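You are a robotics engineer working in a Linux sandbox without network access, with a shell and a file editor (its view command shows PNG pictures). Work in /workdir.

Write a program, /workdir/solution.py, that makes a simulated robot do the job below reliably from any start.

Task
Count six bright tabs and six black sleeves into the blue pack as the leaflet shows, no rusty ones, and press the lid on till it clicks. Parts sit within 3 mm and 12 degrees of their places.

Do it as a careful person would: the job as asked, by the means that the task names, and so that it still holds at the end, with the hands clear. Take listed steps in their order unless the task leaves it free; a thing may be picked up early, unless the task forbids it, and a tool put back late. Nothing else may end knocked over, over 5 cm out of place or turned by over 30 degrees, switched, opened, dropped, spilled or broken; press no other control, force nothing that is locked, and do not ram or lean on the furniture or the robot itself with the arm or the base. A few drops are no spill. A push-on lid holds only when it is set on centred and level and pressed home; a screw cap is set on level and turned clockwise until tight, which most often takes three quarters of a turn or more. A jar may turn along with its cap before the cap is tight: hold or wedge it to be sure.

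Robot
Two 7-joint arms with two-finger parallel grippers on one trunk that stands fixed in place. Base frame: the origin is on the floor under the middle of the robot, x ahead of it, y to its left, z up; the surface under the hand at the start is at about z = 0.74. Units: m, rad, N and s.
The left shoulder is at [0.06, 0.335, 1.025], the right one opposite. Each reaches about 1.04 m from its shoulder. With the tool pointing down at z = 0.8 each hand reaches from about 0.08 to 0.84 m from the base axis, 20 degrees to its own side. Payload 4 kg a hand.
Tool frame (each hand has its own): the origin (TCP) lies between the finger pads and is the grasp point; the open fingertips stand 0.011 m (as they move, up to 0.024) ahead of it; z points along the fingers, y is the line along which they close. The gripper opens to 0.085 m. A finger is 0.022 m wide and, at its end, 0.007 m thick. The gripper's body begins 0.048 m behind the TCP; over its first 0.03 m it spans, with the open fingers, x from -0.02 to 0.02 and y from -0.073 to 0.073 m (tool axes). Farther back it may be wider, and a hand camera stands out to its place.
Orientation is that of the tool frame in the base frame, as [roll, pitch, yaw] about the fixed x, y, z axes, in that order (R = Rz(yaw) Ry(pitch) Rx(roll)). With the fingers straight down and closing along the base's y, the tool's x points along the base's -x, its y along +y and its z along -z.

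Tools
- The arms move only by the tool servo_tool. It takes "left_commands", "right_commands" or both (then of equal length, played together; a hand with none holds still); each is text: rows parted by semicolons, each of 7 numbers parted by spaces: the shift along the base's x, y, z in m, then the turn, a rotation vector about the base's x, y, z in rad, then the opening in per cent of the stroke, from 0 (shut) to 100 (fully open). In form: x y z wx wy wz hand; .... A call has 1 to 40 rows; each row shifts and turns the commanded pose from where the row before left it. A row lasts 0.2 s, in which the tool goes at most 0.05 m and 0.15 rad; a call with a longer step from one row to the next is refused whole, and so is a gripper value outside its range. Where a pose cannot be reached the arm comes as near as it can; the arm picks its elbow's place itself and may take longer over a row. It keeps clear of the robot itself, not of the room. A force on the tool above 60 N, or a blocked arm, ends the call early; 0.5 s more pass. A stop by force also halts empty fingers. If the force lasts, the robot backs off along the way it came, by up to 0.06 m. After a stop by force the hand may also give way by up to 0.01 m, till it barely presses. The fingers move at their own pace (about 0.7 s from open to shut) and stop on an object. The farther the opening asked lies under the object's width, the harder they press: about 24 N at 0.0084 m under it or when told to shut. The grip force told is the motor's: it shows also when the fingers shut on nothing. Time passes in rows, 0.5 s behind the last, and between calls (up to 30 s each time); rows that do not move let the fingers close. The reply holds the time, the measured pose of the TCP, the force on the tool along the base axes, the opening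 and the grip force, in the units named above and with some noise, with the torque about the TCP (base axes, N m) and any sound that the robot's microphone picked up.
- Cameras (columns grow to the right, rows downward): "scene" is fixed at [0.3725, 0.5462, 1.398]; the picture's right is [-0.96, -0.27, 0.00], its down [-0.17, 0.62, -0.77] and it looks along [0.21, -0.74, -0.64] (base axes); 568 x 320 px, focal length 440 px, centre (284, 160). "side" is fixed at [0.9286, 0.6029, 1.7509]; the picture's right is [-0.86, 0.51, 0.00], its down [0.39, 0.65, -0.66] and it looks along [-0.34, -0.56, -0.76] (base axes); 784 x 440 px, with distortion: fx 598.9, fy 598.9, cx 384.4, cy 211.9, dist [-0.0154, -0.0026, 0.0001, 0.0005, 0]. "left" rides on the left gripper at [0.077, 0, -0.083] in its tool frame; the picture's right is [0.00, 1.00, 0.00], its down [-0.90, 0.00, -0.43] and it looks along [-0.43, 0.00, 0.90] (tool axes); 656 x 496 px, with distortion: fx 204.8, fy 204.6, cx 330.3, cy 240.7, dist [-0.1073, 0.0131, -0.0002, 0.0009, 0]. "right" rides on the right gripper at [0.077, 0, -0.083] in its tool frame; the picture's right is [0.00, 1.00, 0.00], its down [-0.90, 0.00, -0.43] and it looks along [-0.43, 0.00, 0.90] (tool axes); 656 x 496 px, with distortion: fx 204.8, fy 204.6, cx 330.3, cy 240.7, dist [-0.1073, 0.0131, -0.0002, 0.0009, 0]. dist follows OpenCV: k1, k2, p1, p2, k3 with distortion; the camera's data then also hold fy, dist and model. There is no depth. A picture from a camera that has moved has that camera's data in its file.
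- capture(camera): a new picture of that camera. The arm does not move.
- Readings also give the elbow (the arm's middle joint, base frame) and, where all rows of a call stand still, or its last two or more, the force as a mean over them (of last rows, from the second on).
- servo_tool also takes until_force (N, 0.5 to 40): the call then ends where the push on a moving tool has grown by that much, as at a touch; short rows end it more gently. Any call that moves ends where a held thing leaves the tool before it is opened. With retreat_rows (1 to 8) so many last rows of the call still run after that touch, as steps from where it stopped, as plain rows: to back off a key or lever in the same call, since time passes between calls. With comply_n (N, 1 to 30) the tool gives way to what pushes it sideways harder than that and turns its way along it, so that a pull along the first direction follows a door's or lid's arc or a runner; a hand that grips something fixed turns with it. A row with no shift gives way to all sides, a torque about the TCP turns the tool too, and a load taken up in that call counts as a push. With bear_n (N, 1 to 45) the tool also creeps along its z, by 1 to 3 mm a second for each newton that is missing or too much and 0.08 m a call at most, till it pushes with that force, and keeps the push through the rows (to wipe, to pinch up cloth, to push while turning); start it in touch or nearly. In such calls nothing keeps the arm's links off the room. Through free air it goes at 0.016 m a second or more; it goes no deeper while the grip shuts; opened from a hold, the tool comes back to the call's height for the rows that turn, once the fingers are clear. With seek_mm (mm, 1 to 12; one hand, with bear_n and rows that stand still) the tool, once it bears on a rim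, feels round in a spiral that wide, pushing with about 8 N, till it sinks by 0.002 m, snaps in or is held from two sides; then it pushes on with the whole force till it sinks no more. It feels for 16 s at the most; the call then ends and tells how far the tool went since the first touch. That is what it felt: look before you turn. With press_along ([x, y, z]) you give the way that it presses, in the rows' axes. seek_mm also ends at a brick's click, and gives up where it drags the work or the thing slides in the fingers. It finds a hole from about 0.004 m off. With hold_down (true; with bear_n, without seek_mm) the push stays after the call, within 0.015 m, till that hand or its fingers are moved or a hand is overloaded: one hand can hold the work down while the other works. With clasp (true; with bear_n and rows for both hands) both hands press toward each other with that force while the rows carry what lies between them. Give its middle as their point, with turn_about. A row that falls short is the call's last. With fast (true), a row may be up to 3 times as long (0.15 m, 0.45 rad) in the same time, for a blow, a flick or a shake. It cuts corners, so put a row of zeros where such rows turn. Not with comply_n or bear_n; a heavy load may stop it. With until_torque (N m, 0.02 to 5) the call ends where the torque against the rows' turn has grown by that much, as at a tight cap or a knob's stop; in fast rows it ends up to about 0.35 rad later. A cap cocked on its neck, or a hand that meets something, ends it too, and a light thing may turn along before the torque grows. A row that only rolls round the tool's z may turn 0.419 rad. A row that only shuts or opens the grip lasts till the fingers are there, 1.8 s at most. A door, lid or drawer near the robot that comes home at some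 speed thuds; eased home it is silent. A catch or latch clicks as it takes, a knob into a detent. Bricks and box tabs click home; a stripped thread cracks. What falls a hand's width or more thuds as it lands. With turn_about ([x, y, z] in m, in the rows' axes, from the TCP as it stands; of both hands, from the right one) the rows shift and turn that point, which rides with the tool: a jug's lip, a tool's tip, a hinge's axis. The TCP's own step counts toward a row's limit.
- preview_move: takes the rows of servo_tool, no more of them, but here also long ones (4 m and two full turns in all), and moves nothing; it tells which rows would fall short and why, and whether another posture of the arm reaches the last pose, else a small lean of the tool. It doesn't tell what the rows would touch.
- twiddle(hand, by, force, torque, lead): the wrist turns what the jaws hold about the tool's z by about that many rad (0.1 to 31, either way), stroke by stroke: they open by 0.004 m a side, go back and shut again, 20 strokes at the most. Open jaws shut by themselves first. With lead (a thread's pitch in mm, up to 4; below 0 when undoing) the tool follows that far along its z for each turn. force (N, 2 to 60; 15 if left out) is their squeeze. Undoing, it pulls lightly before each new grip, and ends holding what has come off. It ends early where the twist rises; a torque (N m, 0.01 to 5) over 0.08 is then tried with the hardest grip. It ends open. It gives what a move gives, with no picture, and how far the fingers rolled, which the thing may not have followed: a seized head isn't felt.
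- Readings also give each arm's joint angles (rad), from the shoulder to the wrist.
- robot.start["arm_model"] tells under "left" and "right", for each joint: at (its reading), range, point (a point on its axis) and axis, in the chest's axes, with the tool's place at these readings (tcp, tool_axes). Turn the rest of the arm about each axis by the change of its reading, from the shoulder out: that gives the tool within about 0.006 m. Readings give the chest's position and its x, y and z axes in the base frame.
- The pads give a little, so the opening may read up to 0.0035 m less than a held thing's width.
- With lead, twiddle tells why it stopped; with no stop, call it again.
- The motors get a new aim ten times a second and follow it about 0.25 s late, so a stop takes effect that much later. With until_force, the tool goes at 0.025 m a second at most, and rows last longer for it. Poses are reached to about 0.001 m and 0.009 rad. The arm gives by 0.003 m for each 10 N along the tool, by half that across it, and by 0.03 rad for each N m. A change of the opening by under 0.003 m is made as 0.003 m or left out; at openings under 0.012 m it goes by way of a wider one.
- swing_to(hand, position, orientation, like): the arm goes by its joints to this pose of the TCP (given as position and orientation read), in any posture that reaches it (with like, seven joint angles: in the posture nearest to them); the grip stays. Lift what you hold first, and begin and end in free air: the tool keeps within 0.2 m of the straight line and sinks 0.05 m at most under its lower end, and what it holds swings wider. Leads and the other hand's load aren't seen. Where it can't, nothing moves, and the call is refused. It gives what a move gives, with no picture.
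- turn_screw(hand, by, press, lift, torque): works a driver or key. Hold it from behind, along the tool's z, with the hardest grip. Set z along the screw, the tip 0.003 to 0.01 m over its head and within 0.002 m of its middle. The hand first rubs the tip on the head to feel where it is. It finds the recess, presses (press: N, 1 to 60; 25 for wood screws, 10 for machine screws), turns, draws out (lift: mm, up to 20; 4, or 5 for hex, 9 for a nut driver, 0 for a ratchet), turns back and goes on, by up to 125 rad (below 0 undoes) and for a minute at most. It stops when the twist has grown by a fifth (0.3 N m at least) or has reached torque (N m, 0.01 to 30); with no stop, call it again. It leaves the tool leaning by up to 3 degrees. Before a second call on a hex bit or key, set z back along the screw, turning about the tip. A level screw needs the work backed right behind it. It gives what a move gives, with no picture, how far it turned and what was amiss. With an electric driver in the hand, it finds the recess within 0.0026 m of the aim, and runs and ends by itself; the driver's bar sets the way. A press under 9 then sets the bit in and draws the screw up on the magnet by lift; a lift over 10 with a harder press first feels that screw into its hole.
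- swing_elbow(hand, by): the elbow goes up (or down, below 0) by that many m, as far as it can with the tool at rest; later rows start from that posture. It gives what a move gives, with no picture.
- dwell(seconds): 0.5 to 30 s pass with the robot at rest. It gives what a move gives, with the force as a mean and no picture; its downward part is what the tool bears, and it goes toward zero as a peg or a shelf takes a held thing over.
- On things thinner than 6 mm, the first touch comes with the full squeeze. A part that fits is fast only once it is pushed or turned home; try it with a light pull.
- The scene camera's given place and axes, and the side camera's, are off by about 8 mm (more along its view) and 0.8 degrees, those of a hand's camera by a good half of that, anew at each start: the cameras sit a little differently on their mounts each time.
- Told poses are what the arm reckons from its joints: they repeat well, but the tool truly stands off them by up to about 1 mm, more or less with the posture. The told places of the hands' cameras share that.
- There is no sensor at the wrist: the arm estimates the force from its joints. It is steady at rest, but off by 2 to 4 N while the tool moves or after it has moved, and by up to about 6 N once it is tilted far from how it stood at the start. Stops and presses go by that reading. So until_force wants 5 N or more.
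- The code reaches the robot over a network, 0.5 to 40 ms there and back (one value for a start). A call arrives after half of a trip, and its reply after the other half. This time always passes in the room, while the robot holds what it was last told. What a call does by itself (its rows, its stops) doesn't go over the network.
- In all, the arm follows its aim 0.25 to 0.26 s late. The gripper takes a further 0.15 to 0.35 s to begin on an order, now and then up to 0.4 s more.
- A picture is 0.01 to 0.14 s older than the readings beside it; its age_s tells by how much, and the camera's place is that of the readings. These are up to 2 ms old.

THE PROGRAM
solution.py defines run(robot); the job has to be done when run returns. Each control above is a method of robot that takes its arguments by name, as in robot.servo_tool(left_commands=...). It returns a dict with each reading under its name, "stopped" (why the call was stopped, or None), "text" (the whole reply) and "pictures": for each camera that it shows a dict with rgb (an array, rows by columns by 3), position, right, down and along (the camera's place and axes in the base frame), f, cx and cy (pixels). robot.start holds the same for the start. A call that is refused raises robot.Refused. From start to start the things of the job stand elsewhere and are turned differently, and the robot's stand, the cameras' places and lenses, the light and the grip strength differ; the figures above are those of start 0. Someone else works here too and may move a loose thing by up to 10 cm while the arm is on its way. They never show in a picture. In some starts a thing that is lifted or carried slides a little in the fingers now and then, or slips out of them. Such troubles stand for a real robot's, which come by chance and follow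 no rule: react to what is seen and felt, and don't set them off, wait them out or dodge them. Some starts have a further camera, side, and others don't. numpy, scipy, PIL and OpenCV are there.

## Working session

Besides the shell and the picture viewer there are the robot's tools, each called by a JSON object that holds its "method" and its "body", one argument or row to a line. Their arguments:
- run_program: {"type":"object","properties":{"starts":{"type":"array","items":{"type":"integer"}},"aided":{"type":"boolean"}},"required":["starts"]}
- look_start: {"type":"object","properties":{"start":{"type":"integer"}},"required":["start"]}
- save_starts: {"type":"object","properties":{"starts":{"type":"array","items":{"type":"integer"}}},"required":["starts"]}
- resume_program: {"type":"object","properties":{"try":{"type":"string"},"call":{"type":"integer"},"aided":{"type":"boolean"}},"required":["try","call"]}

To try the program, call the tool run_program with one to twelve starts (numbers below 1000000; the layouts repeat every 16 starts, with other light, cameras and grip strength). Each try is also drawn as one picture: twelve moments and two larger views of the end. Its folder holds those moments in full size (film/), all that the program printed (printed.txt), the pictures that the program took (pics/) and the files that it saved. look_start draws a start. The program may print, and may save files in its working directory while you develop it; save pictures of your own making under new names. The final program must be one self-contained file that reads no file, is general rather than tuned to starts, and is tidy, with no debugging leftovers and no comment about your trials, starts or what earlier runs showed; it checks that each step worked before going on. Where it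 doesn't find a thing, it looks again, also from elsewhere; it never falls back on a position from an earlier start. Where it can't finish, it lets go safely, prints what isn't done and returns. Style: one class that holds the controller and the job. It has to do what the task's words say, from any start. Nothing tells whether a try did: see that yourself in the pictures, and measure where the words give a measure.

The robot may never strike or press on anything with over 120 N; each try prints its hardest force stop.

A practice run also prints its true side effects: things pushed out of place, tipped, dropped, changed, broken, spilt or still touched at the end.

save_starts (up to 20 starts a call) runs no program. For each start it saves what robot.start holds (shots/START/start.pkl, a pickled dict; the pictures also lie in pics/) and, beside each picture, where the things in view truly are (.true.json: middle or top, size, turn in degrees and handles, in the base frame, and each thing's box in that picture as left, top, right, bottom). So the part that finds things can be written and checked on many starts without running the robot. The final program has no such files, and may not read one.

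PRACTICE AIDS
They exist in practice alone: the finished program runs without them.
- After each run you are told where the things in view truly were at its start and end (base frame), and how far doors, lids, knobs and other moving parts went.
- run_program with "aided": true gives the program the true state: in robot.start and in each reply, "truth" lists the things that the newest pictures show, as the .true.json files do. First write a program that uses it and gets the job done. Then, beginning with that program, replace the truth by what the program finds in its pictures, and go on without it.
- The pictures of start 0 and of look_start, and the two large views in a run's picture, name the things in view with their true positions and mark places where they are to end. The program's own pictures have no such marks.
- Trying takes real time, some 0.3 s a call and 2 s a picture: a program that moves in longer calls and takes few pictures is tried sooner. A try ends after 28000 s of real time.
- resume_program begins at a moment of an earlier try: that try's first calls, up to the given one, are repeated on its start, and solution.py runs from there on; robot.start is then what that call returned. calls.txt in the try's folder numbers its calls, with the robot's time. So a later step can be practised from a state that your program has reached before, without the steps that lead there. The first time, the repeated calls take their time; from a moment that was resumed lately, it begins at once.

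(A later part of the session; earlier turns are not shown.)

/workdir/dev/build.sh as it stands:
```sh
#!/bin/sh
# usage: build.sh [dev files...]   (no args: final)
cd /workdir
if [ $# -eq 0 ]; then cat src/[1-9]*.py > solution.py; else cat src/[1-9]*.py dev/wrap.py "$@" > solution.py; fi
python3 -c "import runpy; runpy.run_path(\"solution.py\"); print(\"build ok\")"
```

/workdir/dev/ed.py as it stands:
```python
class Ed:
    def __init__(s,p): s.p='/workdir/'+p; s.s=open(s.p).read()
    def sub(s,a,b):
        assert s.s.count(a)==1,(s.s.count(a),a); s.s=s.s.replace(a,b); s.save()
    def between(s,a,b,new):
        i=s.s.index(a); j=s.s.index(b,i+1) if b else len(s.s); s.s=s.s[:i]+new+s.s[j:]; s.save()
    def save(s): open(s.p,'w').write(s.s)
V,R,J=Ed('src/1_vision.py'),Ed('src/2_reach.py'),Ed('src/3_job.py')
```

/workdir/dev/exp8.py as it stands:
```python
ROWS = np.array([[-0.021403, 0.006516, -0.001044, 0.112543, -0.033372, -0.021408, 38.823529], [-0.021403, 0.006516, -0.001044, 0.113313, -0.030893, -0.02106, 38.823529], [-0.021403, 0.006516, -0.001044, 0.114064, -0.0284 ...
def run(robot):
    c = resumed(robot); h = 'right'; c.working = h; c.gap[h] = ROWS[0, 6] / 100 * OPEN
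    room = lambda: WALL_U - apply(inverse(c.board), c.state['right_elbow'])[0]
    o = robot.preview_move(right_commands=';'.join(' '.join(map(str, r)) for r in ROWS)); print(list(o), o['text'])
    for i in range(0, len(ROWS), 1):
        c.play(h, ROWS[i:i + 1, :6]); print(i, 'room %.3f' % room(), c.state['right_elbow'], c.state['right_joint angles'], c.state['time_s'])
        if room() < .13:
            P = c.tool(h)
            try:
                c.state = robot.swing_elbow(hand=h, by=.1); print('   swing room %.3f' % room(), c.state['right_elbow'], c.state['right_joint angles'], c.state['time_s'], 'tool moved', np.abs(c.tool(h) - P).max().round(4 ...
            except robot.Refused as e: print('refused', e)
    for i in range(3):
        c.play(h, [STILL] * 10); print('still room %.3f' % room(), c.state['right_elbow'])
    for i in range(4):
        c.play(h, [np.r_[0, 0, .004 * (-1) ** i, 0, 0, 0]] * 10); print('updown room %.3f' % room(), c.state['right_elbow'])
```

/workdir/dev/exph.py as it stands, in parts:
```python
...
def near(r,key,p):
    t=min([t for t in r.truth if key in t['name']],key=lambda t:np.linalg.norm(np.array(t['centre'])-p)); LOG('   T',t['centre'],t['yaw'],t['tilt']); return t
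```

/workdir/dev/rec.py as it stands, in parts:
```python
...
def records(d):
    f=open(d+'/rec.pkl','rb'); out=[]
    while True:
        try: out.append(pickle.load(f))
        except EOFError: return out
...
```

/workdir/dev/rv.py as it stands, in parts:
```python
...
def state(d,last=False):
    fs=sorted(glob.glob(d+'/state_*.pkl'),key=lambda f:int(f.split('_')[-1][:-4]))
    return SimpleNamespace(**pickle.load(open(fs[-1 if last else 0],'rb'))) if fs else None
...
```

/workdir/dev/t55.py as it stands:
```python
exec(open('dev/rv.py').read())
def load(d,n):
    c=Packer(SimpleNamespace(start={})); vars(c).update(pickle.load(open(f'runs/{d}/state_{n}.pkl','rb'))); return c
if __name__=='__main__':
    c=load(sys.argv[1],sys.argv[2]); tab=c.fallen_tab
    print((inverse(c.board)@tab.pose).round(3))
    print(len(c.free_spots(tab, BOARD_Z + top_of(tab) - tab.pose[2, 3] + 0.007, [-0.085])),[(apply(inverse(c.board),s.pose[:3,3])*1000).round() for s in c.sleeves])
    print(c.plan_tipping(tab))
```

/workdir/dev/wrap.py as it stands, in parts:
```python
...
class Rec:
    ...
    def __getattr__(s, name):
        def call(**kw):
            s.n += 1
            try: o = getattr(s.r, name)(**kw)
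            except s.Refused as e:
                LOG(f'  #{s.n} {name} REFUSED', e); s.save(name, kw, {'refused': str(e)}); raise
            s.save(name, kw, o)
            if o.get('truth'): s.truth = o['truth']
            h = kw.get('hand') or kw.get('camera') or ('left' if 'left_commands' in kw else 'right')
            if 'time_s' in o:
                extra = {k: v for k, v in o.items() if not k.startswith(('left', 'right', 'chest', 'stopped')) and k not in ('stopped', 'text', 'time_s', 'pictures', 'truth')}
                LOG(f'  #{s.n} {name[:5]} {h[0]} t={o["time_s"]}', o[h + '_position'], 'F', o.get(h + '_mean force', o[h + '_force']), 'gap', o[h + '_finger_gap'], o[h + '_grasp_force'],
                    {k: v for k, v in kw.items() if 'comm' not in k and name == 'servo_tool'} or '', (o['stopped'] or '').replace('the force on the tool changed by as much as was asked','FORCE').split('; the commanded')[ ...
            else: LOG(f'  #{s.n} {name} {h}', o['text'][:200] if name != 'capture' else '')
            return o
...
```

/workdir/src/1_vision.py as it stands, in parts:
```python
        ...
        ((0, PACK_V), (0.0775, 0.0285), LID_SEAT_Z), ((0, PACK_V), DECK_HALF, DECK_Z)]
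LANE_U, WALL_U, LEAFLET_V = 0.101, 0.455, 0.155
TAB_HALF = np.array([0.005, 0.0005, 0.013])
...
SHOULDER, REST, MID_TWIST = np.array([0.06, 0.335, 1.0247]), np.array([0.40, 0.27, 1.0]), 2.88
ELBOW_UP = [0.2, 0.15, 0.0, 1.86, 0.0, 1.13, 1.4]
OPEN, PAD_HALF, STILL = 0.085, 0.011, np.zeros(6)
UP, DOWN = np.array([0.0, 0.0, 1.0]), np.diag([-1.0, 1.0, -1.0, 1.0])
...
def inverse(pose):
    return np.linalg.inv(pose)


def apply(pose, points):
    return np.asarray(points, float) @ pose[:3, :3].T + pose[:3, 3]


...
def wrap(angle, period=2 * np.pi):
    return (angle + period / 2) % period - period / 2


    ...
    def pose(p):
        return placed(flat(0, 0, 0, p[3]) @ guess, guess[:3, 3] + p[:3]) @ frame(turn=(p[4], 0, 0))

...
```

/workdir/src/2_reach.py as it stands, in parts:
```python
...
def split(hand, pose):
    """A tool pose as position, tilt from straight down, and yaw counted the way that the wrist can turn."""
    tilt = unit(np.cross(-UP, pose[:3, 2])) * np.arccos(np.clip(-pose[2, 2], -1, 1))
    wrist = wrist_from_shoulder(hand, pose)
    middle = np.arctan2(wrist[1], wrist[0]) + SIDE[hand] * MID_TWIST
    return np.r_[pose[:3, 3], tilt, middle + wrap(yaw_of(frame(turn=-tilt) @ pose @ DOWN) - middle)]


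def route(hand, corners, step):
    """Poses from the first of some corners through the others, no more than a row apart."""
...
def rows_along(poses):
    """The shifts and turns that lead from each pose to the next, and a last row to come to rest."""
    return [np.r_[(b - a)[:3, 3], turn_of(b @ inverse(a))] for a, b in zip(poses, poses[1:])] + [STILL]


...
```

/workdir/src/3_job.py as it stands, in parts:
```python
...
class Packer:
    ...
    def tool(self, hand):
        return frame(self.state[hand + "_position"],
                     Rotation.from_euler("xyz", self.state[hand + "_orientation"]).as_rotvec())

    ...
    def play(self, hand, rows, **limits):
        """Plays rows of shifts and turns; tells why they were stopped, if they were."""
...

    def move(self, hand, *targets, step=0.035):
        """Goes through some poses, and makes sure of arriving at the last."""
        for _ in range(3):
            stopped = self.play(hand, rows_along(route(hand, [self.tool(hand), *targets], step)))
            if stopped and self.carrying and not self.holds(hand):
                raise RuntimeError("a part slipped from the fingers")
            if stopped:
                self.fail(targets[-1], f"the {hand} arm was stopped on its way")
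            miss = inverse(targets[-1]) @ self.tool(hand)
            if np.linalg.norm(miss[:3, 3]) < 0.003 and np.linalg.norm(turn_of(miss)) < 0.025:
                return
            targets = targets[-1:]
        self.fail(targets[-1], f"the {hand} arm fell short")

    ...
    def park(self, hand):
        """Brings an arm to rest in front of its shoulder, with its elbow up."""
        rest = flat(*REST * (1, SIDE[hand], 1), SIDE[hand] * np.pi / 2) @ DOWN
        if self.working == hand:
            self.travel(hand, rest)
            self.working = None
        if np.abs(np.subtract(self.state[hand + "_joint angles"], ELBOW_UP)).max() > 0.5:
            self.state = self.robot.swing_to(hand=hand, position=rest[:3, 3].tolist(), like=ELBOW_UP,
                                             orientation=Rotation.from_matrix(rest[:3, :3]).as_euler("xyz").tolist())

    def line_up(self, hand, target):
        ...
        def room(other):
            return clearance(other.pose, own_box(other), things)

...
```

```bash
cd /workdir && python3 - <<'E'
exec(open('/workdir/dev/ed.py').read())
J.sub('''    def move(self, hand, *targets, step=0.035):
        """Goes through some poses, and makes sure of arriving at the last."""
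        for _ in range(3):
            stopped = self.play(hand, rows_along(route(hand, [self.tool(hand), *targets], step)))
''','''    def elbow_room(self, hand):
        return WALL_U - ELBOW_RADIUS - apply(inverse(self.board), self.state[hand + "_elbow"])[0]

    def follow(self, hand, poses):
        """Goes along some poses in stretches too short for the elbow to reach the wall, raising it when near."""
        rows, stopped = rows_along(poses), None
        while np.any(rows) and not stopped:
            if self.elbow_room(hand) < 0.06:
                self.state = self.robot.swing_elbow(hand=hand, by=0.1)
            count = max(np.sum(np.cumsum(np.abs(rows) @ ELBOW_SWING) < self.elbow_room(hand)), 1)
            stopped, rows = self.play(hand, rows[:count]), rows[count:]
        return stopped

    def move(self, hand, *targets, step=0.035):
        """Goes through some poses, and makes sure of arriving at the last."""
        for _ in range(3):
            stopped = self.follow(hand, route(hand, [self.tool(hand), *targets], step))
''')
V.sub('''ELBOW_UP = [0.2, 0.15, 0.0, 1.86, 0.0, 1.13, 1.4]
''','''ELBOW_UP, ELBOW_RADIUS = [0.2, 0.15, 0.0, 1.86, 0.0, 1.13, 1.4], 0.055
ELBOW_SWING = (0.3, 0.7, 0.3, 0.45, 0.45, 0.05)  # how far it may swing out for the tool's shifts and turns
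''')
E
cat > dev/t63.py <<'E'
exec(open('dev/rv.py').read())
out=[]
for d in sorted(glob.glob('runs/02[5-8]_*')):
    try: B=state(d).board
    except Exception: continue
    prev=None
    for n,(name,kw,o) in enumerate(records(d)):
        if 'right_elbow' not in o: continue
        u=apply(inverse(B),o['right_elbow'])[0]
        if name=='servo_tool' and 'right_commands' in kw and prev is not None:
            r=np.array([list(map(float,x.split())) for x in kw['right_commands'].split(';')])
            out.append((u-prev,(np.abs(r[:,:6])@(0.3, 0.7, 0.3, 0.45, 0.45, 0.05)).sum(),WALL_U-u,d,n))
        prev=u
out.sort(key=lambda o:o[1]-o[0]); print(out[:6]); print(np.mean([o[2]<.115 for o in out]))
E
python3 dev/t63.py
```

```text
[(np.float64(0.024282101651100674), np.float64(0.010499399999999999), np.float64(0.310241644152702), 'runs/026_start8', 147), (np.float64(0.012758427298674185), np.float64(0.006), np.float64(0.3563638854370169), 'runs/026_start11', 394), (np.float64(0.016603586843145134), np.float64(0.010499399999999999), np.float64(0.42534236629433386), 'runs/027_start0', 405), (np.float64(0.016217523915710845), np.float64(0.010499399999999999), np.float64(0.39155928274496227), 'runs/025_start72', 236), (np.float64(0.01592089971769131), np.float64(0.010499399999999999), np.float64(0.42920100578164105), 'runs/027_start5', 337), (np.float64(0.011074630057714321), np.float64(0.006), np.float64(0.44208898266651825), 'runs/026_start9', 482)]
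0.008125602534086214
```

```bash
cd /workdir && python3 - <<'E'
import re
s=open('dev/exp8.py').read()
s=s[:s.index("    o = robot.preview_move")]+'''    def tuck(k=1):
        P = c.tool(h)
        try:
            c.state = robot.swing_to(hand=h, position=c.state[h + '_position'], orientation=c.state[h + '_orientation'], like=(np.array(c.state[h + '_joint angles']) + np.array((.2, 0, .3, 0, 0, 0, 0)) * k).tolist())
            print('   tuck room %.3f' % room(), c.state['right_elbow'], c.state['right_joint angles'], c.state['time_s'], 'tool moved', (1000 * (c.tool(h) - P)[:3, 3]).round(1), c.state['stopped'], [l for l in c.state['text'].split('\\n') if not l.startswith(('left', 'right', 'time', 'chest'))])
        except robot.Refused as e: print('refused', e)
    for i in range(0, len(ROWS), 1):
        c.play(h, ROWS[i:i + 1, :6]); print(i, 'room %.3f' % room(), c.state['right_elbow'], c.state['right_joint angles'], c.state['time_s'])
        if room() < .1: tuck()
    c.play(h, [np.r_[0, 0, -.004, 0, 0, 0]] * 30, until_force=8); c.play(h, [np.r_[0, 0, .004, 0, 0, 0]]); print(c.tool(h)[:3, 3])
    for k in (1, 1, -1, -1): tuck(k)
    c.play(h, [np.r_[0, 0, .004, 0, 0, 0]] * 4); print(c.tool(h)[:3, 3])
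    for k in (1, 1, 1, 1): tuck(k)
    c.park(h); print('parked %.3f' % room(), c.state['right_joint angles'])
    for k in (1, 1): tuck(k)
'''
open('dev/exp9.py','w').write(s)
E
sh dev/build.sh dev/st.py dev/exp9.py
```

```text
build ok
```

{"method": "resume_program", "body": {
  "try": "027_start4",
  "call": 333,
  "aided": true
}}

```text
start 4: the program ran to its end; ended at 545 s after 34 calls; force stops 0; side effects: none; picture: runs/029_start4/film.png
truly, at the start (base frame, m): bright steel tab middle [0.686, 0.121, 0.764], turned -97.0 degrees; black plastic sleeve middle [0.781, 0.182, 0.75], turned -172.0 degrees; bright steel tab middle [0.673, 0.013, 0.764], turned -97.0 degrees; black plastic sleeve middle [0.835, 0.04, 0.744], turned 83.0 degrees; bright steel tab middle [0.729, 0.061, 0.764], turned -97.0 degrees; black plastic sleeve middle [0.606, -0.131, 0.759], turned -149.0 degrees; black plastic sleeve middle [0.617, -0.217, 0.759], turned -86.0 degrees; bright steel tab middle [0.639, -0.283, 0.764], turned -97.0 degrees; bright steel tab middle [0.635, -0.318, 0.764], turned -97.0 degrees; black plastic sleeve middle [0.623, -0.06, 0.759], turned -27.0 degrees; black plastic sleeve middle [0.708, -0.021, 0.759], turned -9.0 degrees; bright steel tab middle [0.683, -0.342, 0.764], turned -97.0 degrees; clear pack lid middle [0.767, -0.228, 0.765], turned -108.0 degrees; rusty reject tab middle [0.678, 0.049, 0.764], turned -97.0 degrees; rusty reject tab middle [0.691, -0.27, 0.764], turned -97.0 degrees; blue pack middle [0.663, -0.117, 0.755], turned -97.0 degrees
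truly, at the end (base frame, m): bright steel tab middle [0.681, -0.085, 0.765], turned -97.0 degrees; black plastic sleeve middle [0.651, -0.105, 0.762], turned 82.0 degrees; bright steel tab middle [0.678, -0.108, 0.765], turned -97.0 degrees; black plastic sleeve middle [0.835, 0.04, 0.744], turned 83.0 degrees; bright steel tab middle [0.682, -0.062, 0.765], turned -97.0 degrees; black plastic sleeve middle [0.645, -0.152, 0.762], turned -97.0 degrees; black plastic sleeve middle [0.648, -0.128, 0.762], turned -97.0 degrees; bright steel tab middle [0.675, -0.132, 0.765], turned -97.0 degrees; bright steel tab middle [0.672, -0.156, 0.765], turned -97.0 degrees; black plastic sleeve middle [0.599, -0.139, 0.753], turned -19.0 degrees; black plastic sleeve middle [0.716, -0.023, 0.753], turned 47.0 degrees; bright steel tab middle [0.669, -0.179, 0.765], turned -97.0 degrees; clear pack lid middle [0.767, -0.228, 0.765], turned -108.0 degrees; rusty reject tab middle [0.691, -0.27, 0.764], turned -97.0 degrees; blue pack middle [0.662, -0.118, 0.755], turned -97.0 degrees; counting work board middle [0.693, -0.121, 0.75], turned -97.0 degrees
.4] None ['the right upper arm leant on something, up to 26 N']
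7 room 0.040 [0.3509, -0.4991, 1.2779] [-0.508, 0.934, -0.552, 1.819, -1.005, 0.55, 2.346] 516.8
   tuck room 0.069 [0.3551, -0.47, 1.2899] [-0.424, 0.894, -0.415, 1.824, -1.134, 0.637, 2.431] 517.9 tool moved [ 0.1 -0.1  0.1] None ['the right upper arm leant on something, up to 13 N', 'stops so far: 1']
8 room 0.060 [0.3699, -0.4812, 1.2658] [-0.436, 0.969, -0.436, 1.819, -1.161, 0.593, 2.506] 518.6
   tuck room 0.090 [0.3751, -0.451, 1.2759] [-0.349, 0.935, -0.3, 1.822, -1.262, 0.688, 2.566] 519.6 tool moved [-0.1  0.2 -0.1] None ['stops so far: 1']
9 room 0.090 [0.3751, -0.451, 1.2759] [-0.351, 0.935, -0.302, 1.822, -1.262, 0.688, 2.566] 520.3
   tuck room 0.126 [0.3809, -0.4159, 1.2828] [-0.246, 0.913, -0.143, 1.827, -1.354, 0.798, 2.611] 521.4 tool moved [-0.3  0.4  0. ] None ['stops so far: 1']
[ 0.59 -0.17  0.78]
   tuck room 0.160 [0.403, -0.384, 1.263] [-0.14, 0.969, 0.016, 1.819, -1.47, 0.901, 2.704] 525.9 tool moved [0.1 0.3 0.2] None ['stops so far: 1']
   tuck room 0.198 [0.4081, -0.3461, 1.2601] [-0.031, 0.974, 0.178, 1.824, -1.538, 1.021, 2.712] 527.0 tool moved [-0.1  0.4 -0.5] None ['stops so far: 1']
   tuck room 0.158 [0.4031, -0.386, 1.2618] [-0.148, 0.97, 0.002, 1.819, -1.466, 0.89, 2.702] 528.2 tool moved [ 0.1  0.5 -0.1] None ['stops so far: 1']
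   tuck room 0.110 [0.3952, -0.4339, 1.257] [-0.286, 0.99, -0.206, 1.813, -1.363, 0.738, 2.672] 529.4 tool moved [-0.3  0.   0.1] None ['stops so far: 1']
[ 0.59 -0.17  0.79]
   tuck room 0.150 [0.3929, -0.393, 1.275] [-0.169, 0.935, -0.031, 1.822, -1.424, 0.871, 2.66] 531.9 tool moved [0.4 0.3 0.1] None ['stops so far: 1']
   tuck room 0.190 [0.399, -0.354, 1.2741] [-0.056, 0.935, 0.14, 1.826, -1.497, 0.993, 2.676] 533.0 tool moved [ 0.3  0.3 -0.1] None ['stops so far: 1']
   tuck room 0.226 [0.4029, -0.3179, 1.268] [0.051, 0.951, 0.298, 1.829, -1.559, 1.11, 2.681] 534.1 tool moved [ 0.1 -0.1  0. ] None ['stops so far: 1']
   tuck room 0.261 [0.408, -0.2833, 1.257] [0.152, 0.979, 0.454, 1.834, -1.616, 1.225, 2.677] 535.2 tool moved [-0.2  0.2 -0.3] None ['stops so far: 1']
parked 0.188 [0.211, 0.14, 0.049, 1.866, -0.01, 1.134, 1.41]
   tuck room 0.198 [0.117, -0.313, 1.4411] [0.387, 0.138, 0.251, 1.871, -0.04, 1.136, 1.447] 544.3 tool moved [ 0.   0.  -0.2] None ['stops so far: 1']
   tuck room 0.208 [0.1159, -0.303, 1.4411] [0.543, 0.14, 0.429, 1.874, -0.068, 1.138, 1.48] 545.4 tool moved [0.  0.1 0. ] None ['stops so far: 1']
```

```bash
cd /workdir && python3 - <<'E'
exec(open('/workdir/dev/ed.py').read())
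J.between('    def elbow_room(self, hand):','    def move(self, hand','''    def swing(self, hand, pose, joints):
        self.state = self.robot.swing_to(hand=hand, position=pose[:3, 3].tolist(), like=joints.tolist(),
                                         orientation=Rotation.from_matrix(pose[:3, :3]).as_euler("xyz").tolist())

    def elbow_room(self, hand):
        """How far an elbow is from the wall beside the board, once it is known where that is."""
        return ELBOW_U - apply(inverse(self.board), self.state[hand + "_elbow"])[0] if self.correction else np.inf

    def follow(self, hand, poses):
        """Goes along some poses in stretches too short for the elbow to reach the wall, and tucks it in between."""
        rows, stopped = rows_along(poses), None
        while np.any(rows) and not stopped:
            count = max(np.sum(np.cumsum(np.abs(rows) @ ELBOW_SWING) < self.elbow_room(hand)), 1)
            stopped, rows = self.play(hand, rows[:count]), rows[count:]
            if (room := self.elbow_room(hand)) < 0.06:
                self.swing(hand, self.tool(hand), self.state[hand + "_joint angles"] + (0.09 - room) * ELBOW_IN)
        return stopped

''')
J.sub('''        if np.abs(np.subtract(self.state[hand + "_joint angles"], ELBOW_UP)).max() > 0.5:
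            self.state = self.robot.swing_to(hand=hand, position=rest[:3, 3].tolist(), like=ELBOW_UP,
                                             orientation=Rotation.from_matrix(rest[:3, :3]).as_euler("xyz").tolist())
''','''        if np.abs(self.state[hand + "_joint angles"] - ELBOW_UP).max() > 0.5:
            self.swing(hand, rest, ELBOW_UP)
''')
V.between('ELBOW_UP, ELBOW_RADIUS','OPEN, PAD_HALF','''ELBOW_UP = np.array([0.2, 0.15, 0.0, 1.86, 0.0, 1.13, 1.4])  # the joints at rest
ELBOW_IN = np.array([6, 0, 9, 0, 0, 0, 0])  # their change for each metre that the elbow is to go to the left
ELBOW_SWING = (0.3, 0.7, 0.3, 0.45, 0.45, 0.05)  # how far it may swing by itself, for the tool's shifts and turns
''')
V.sub('LANE_U, WALL_U, LEAFLET_V = 0.101, 0.455, 0.155','LANE_U, ELBOW_U, WALL_U, LEAFLET_V = 0.101, 0.4, 0.455, 0.155')
s=open('dev/wrap.py').read()
s=s.replace("            if o.get('truth'): s.truth","            if 'leant' in o['text']: print('LEANT', s.n, [l for l in o['text'].split('\\n') if 'leant' in l])\n            if o.get('truth'): s.truth")
open('dev/wrap.py','w').write(s)
E
cat > dev/t64.py <<'E'
exec(open('dev/rv.py').read())
import sys
for d in sorted(sum([glob.glob('runs/%s_*'%a) for a in sys.argv[1:]],[])):
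    try:
        for n,(name,kw,o) in enumerate(records(d)):
            if 'leant' in o.get('text',''): print(d,n,[l for l in o['text'].split('\n') if 'leant' in l])
    except FileNotFoundError: pass
E
python3 dev/t64.py 020 021 022 023 024 025 026 027 | cut -c1-150 | head -40; cat dev/t58.py; cat dev/t28.py
```

```text
runs/025_start76 273 ['the right upper arm leant on something, up to 29 N']
runs/025_start76 310 ['the right upper arm leant on something, up to 54 N']
runs/027_start2 353 ['the right upper arm leant on something, up to 64 N']
runs/027_start2 354 ['the right upper arm leant on something, up to 62 N']
runs/027_start2 355 ['the right upper arm leant on something, up to 54 N']
runs/027_start2 356 ['the right upper arm leant on something, up to 42 N']
runs/027_start2 357 ['the right upper arm leant on something, up to 56 N']
runs/027_start2 358 ['the right upper arm leant on something, up to 43 N']
runs/027_start2 359 ['the right upper arm leant on something, up to 45 N']
runs/027_start2 360 ['the right upper arm leant on something, up to 47 N']
runs/027_start2 361 ['the right upper arm leant on something, up to 57 N']
runs/027_start2 362 ['the right upper arm leant on something, up to 54 N']
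runs/027_start4 334 ['the right upper arm leant on something, up to 104 N']
runs/027_start4 335 ['the right upper arm leant on something, up to 29 N']
runs/027_start4 371 ['the right upper arm leant on something, up to 44 N']
runs/027_start4 406 ['the right upper arm leant on something, up to 134 N']
runs/027_start4 407 ['the right upper arm leant on something, up to 7 N']
exec(open('dev/t55.py').read().split("if __name__")[0])
def at(d,line):
    "state saved first after a log line"
    L=open(f'runs/{d}/log.txt').readlines(); n=max(int(l.split()[0][1:]) for l in L[:line] if l.startswith('  #'))
    return load(d,min(k for k in (int(f.split('_')[-1][:-4]) for f in glob.glob(f'runs/{d}/state_*')) if k>=n))
if __name__=='__main__':
  for a in sys.argv[1:]:
    d,l=a.split(':'); c=at(d,int(l)); tab=c.fallen_tab; P=inverse(c.board)@tab.pose; t0=time.time()
    if abs(P[2,1])>.99: w=c.plan_slide(tab); o=w and (w.hand,len(w.poses),(apply(inverse(c.board),w.goal[:3,3])*1000).round())
    else: w=c.plan_tipping(tab); o=w and (w.hand,w.gap,round(bite(w.hold),2),(apply(inverse(c.board)@tab.pose@w.hold,(0,0,tip_depth(w.gap)))*1000).round())
    tab.seen_flat=abs(P[2,1])>.99; w=c.plan_clearing(tab); print(w and (w.hand,(apply(inverse(c.board),w.goal[:3,3])*1000).round()),end=" ")
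    print(a,(P[:3,3]*1000).round(),'n',P[:3,1],'long',P[:3,2],o,'%.1fs'%(time.time()-t0))
exec(open('dev/rv.py').read())
class Dry(Packer):
    def tool(s,h): return s.T[h]
    def play(s,h,rows,**k):
        for r in rows: r=np.array(r); s.T[h]=placed(frame(turn=r[3:])@s.T[h],s.T[h][:3,3]+r[:3])
        s.rows+=len(rows)
    def holds(s,h): return True
    def look(s,h): return 1
    def move(s,h,*t,**k):
        if len(t)>3: s.out+='~'
        Packer.move(s,h,*t,**k)
    def find_pack(s,v): pass
    def count(s,v): pass
    def refit(s,sl,v): return SimpleNamespace(pose=sl.pose,share=1)
    def pick(s,w):
        t=w.thing; T=t.pose@w.hold; G=w.goal@w.hold; tag='LID' if t is s.lid else 'T' if t.half[1]<.001 else 'S' if upright(t) else 'Ly'
        s.out+=f' {tag}{w.hand[0]}{np.degrees(np.arccos(-T[2,2]*.99999)):.0f}/{np.degrees(np.arccos(-G[2,2]*.99999)):.0f}:{w.cost:.1f}'.replace('0/0:',':'); Packer.pick(s,w)
    def set_down(s,w): Packer.set_down(s,w); s.out+='>st'
    def slide(s,w): s.out+=f' slide{w.hand[0]}{len(w.poses)}'+str((apply(inverse(s.board),w.goal[:3,3])*1000).round()); Packer.slide(s,w)
    def press_lid(s,h): s.closed=True
    def take_stock(s): t=s.fallen_tab; t.pose=flat(*t.pose[:2,3],BOARD_Z+.0005,2.5)@LYING
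sight=lambda v,p,e:p
shows_tab=shows_sleeve=lambda *a:True
find_lid=lambda v,p,b:SimpleNamespace(pose=p)
def dry(d):
    c=Dry(SimpleNamespace(start={h+k:v for h in SIDE for k,v in (('_joint angles',ELBOW_UP),('_finger_gap',.008))})); vars(c).update(vars(state(d))); c.out=''; c.rows=0; c.working=None
    c.T={h:flat(0.40,SIDE[h]*0.27,1.0,SIDE[h]*np.pi/2)@DOWN for h in SIDE}; c.lid.level=True
    for s in c.sleeves: s.awkward=not upright(s)
    if len(c.tabs)==7: c.tabs.append(SimpleNamespace(pose=c.board@flat(*RACK_PLACES[0],.764),half=TAB_HALF,rusty=False))
    return c
if __name__=='__main__':
  for d in sorted(glob.glob('runs/011_start*'))+['runs/012_start%d'%i for i in (1,6,9,10)]:
    if sys.argv[1:] and d.split('start')[1] not in sys.argv[1:]: continue
    c=dry(d); t=time.time()
    try:
        for i in range(30):
            if not c.closed: c.step()
    except RuntimeError as e: c.out+=' !! '+str(e)
    print(d[-2:],c.out,round(time.time()-t),'s',c.rows)
```

```bash
cd /workdir && sed -n 76,670p src/1_vision.py | grep -n "^def \|^class \|^[A-Z_]* = " | head -90; awk '/^def guess_lid/,/^def xxxx/' src/1_vision.py | head -130
```

```text
1:def apply(pose, points):
5:def turn_of(pose):
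9:def yaw_of(pose):
13:def wrap(angle, period=2 * np.pi):
17:def unit(vectors):
21:def within(points, centre, half, margin=0.0):
26:def grid(u_range, v_range, step, z=0.0):
31:def floor_height(points):
36:def project(view, points):
49:def sample(image, pixels, interpolation=cv2.INTER_LINEAR):
55:def in_sight(view, pixels):
59:def edge(start, end, count, dark_side):
66:def rectangle(centre, z, half, counts, bright=1):
76:RACK_EDGES = np.concatenate([rectangle(rack, RACK_Z, RACK_HALF, (30, 18)) for rack in RACKS])
77:PACK_EDGES = np.concatenate(
81:BOARD_EDGES = np.concatenate([RACK_EDGES, PACK_EDGES + (0, PACK_V, 0)])
84:def tip_depth(gap):
89:def finger_edges(gap):
99:def silhouette(view, vertices, count):
115:def edge_pixels(view, edges):
123:def find_edges(view, image, edges, reach):
139:def fit(views, model, guess, spread, reaches=(4, 2, 1.5), outline=0, channel="grey", sharp=25.0):
179:def make_view(picture):
193:def hide_fingers(view, mount, gap):
205:def spot_board(view):
223:def calibrate(views, mount, gap):
264:def tilted(p):
269:LYING = frame(turn=(0, np.pi / 2, 0)) @ flat(0, 0, 0, np.pi / 2)
272:def oval_tube(radius, squash):
280:def fit_standing(views, board, middle):
288:def fit_lying(views, guess, play=1e-5):
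300:def upright(thing):
304:def fit_sleeve(views, board, place):
324:def find_sleeves(views, board):
353:def without_outlines(view, board):
366:def match_lid(views, pose):
383:def fit_lid(views, pose, board):
395:def guess_lid(views, board):
429:def find_lid(views, guess, board):
437:def contrasts(views, pose, heights):
454:def find_tabs(views, board):
465:def shows_tab(views, seat):
471:def shows_sleeve(views, seat):
477:def without_things(view, things, margin=0.0015):
487:def change(picture, reference):
497:def novelty(view, old, board, gone):
507:def find_fallen_tabs(views, first, board, things, seats):
551:def fine_detail(image, softness):
557:def tab_stencils(yaw, step):
566:def find_flat_tab(views, board, guess):
586:def sight(view, pose, edges):
593:def registered(views, board):
def guess_lid(views, board):
    """Up to three rough poses for the clear lid, from the green tint that it gives to what lies under it."""
    step = 0.004
    plan = grid((-0.54, WALL_U), (-0.38, 0.28), step)
    plan[..., 2] = floor_height(plan)
    points = apply(board, plan)
    wood = (plan[..., 2] == BOARD_Z) & ~within(plan, (0, PACK_V), DECK_HALF, 0.013)
    table = (plan[..., 2] == TABLE_Z) & ((plan[..., 1] < LEAFLET_V + 0.01) | (np.abs(plan[..., 0]) > 0.3))
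    total, count = np.zeros(plan.shape[:2], np.float32), np.zeros(plan.shape[:2], np.float32)
    for view in views:
        pixels = project(view, points)
        redness, visible = sample(cv2.blur(view.redness, (3, 3)), pixels), in_sight(view, pixels)
        weight = unit(view.pose[:3, 3] - points)[..., 2] ** 4
        for ground, full_tint in ((wood, 0.08), (table, 0.035)):
            ground = cv2.erode(ground.astype(np.uint8), np.ones((3, 3), np.uint8)).astype(bool) & visible
            if ground.sum() > 200:
                total += ground * weight * np.clip((np.median(redness[ground]) - redness) / full_tint, -0.5, 1.5)
                count += ground * weight
    tint = total / (count + 0.05)
    patch = grid((-0.1, 0.101), (-0.1, 0.101), step)
    yaws, scores, guesses = np.arange(24) * np.pi / 24, [], []
    for yaw in yaws:
        local = apply(flat(0, 0, 0, -yaw), patch)
        inside = within(local, (0, 0), LID_HALF[:2], 0.002)
        rim = within(local, (0, 0), LID_HALF[:2], 0.02) & ~inside
        scores.append(cv2.filter2D(tint, -1, np.float32(inside / inside.sum() - 0.8 * rim / rim.sum())))
    score = np.max(scores, axis=0)
    while len(guesses) < 3 and score.max() > 0.25:
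        peak = np.unravel_index(np.argmax(score), score.shape)
        guesses.append(board @ flat(*(plan[peak] + UP * LID_HALF[2]), yaws[np.argmax(scores, axis=0)[peak]]))
        score[within(plan, plan[peak][:2], (0.07, 0.07))] = 0
    return guesses


def find_lid(views, guess, board):
    """The lid, if close views show its outline near a guess."""
    views = [without_outlines(view, board) for view in views]
    score, pose = max([match_lid(views, guess @ flat(0, 0, 0, yaw)) for yaw in np.arange(-15, 16) * 0.04],
                      key=lambda match: match[0])
    return fit_lid(views, pose, board) if score > 0.42 else None


def contrasts(views, pose, heights):
    """How a strip at some heights over a pose differs from its left and right, in the slanting views.

    Gives for each such view, the best first, its grey, blueness and redness, each less that of both sides.
    """
    strip = grid((-0.003, 0.0031), heights, 0.001).reshape(-1, 3)[:, (0, 2, 1)]
    points = apply(pose, strip + np.outer((0, -0.011, 0.011), (1, 0, 0))[:, None])
    rays = [(apply(inverse(pose), view.pose[:3, 3]), view) for view in views]
    results = []
    for ray, view in sorted(rays, key=lambda pair: np.linalg.norm(pair[0]) + abs(pair[0][0])):
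        pixels = project(view, points)
        if 0.45 < -ray[1] / ray[2] < 1.3 and in_sight(view, pixels).all():
            values = np.array([sample(image, pixels) for image in (np.log(view.grey + 8), view.blueness, view.redness)])
            results.append(values[:, :1] - values[:, 1:])
    return results


def find_tabs(views, board):
    """The tabs that stand in the racks, each marked as rusty or not."""
    tabs = []
    for place in RACK_PLACES:
        pose = board @ flat(*place, RACK_SEAT_Z + TAB_HALF[2])
        seen = contrasts(views, pose, (0.008, 0.0131))
        if seen and np.abs(seen[0][0]).mean(axis=1).min() > 0.1:
            tabs.append(SimpleNamespace(pose=pose, half=TAB_HALF, rusty=seen[0][2].mean() > 0.04))
    return tabs


def shows_tab(views, seat):
    """Whether a tab stands in a slot of the pack; None if no view tells."""
    seen = contrasts(views, seat, (-0.001, 0.0031))
    return bool(np.abs(seen[0]).mean(axis=2).min(axis=1) @ (1, 2, 0) > 0.3) if seen else None


def shows_sleeve(views, seat):
    """Whether a sleeve stands in a pocket of the pack; None if no view tells."""
    seen = contrasts(views, seat, (0.0055, 0.0106))
    return bool(seen[0][0].mean(axis=1).max() < -0.55) if seen else None


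def without_things(view, things, margin=0.0015):
    """The view less the parts that some things cover."""
    free = view.free.copy()
    for thing in things:
        pixels = project(view, apply(thing.pose, CORNERS * (thing.half + margin)))
        if pixels.max() > 0:
            cv2.fillConvexPoly(free, cv2.convexHull(pixels[pixels[:, 0] > -500].round().astype(np.int32)), 0)
    return SimpleNamespace(**{**vars(view), "free": free})


def change(picture, reference):
    """Where a picture differs (1) from another; soft shadows and shifts by a pixel or two don't count."""
    now, then = np.log(picture + np.float32(25)), np.log(reference + np.float32(25))
    then += cv2.medianBlur(np.uint8(np.clip(128.5 + 200 * (now - then), 0, 255)), 51) / 200 - 0.64
    excess = now - np.clip(now, cv2.erode(then, None, iterations=2), cv2.dilate(then, None, iterations=2))
    light = excess.mean(axis=-1)
    hue = np.linalg.norm(excess - light[..., None], axis=-1)
    return np.float32(np.clip(np.hypot(2 * hue, np.where(light > 0, 1.7, 0.8) * light) / 0.2 - 0.25, 0, 1))


def novelty(view, old, board, gone):
    """What is new since an older view from the same place; where things have gone, it must also stand out."""
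    points = apply(board, grid((-0.3, 0.3), (-0.15, 0.15), 0.02, FENCE_Z).reshape(-1, 3))
    points = points[in_sight(view, project(view, points)) & in_sight(old, project(old, points))]
    warp = np.linalg.lstsq(np.c_[project(old, points), np.ones(len(points))], project(view, points), rcond=None)[0]
    new = change(view.colour, cv2.warpAffine(old.colour, warp.T, view.free.shape[::-1]))
    standing_out = change(view.colour, cv2.medianBlur(view.colour, 41))
    return np.minimum(new, np.maximum(standing_out, without_things(view, gone, 0.008).free))


def find_fallen_tabs(views, first, board, things, seats):
    """Rough poses of tabs, at rest on something or in one of some seats, that would explain what is new."""
    gone = [old for old in first.things if all(distance(old.pose, thing.pose) > 0.004 for thing in things)]
    news = [(without_things(view, things), novelty(view, old, board, gone)) for view in views for old in first.views
            if np.abs(view.told - old.told).max() < 0.025]

    def evidence(points, normals):
        """For each view, how much patches at some points speak for a tab (above 0) or against one."""
        for view, new in news:
            ray, pixels = view.pose[:3, 3] - points, project(view, points)
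            size = (0.15 / np.linalg.norm(ray, axis=-1)) ** 2 * (0.15 + np.abs(np.sum(unit(ray) * normals, axis=-1)))
            yield size * in_sight(view, pixels) * (sample(new, pixels) - 0.35)

    def rate(trials, resting=True):
        turns = Rotation.from_euler("ZXY", trials[:, 3:]).as_matrix()
        points = trials[:, None, :3] + TAB_FACE @ turns.transpose(0, 2, 1)
        aloft, normals = points[..., 2] - floor_height(points), turns[:, None, :, 1] @ board[:3, :3].T
        each = np.mean(list(evidence(apply(board, points), normals)) * (aloft > -0.001), axis=-1)
```

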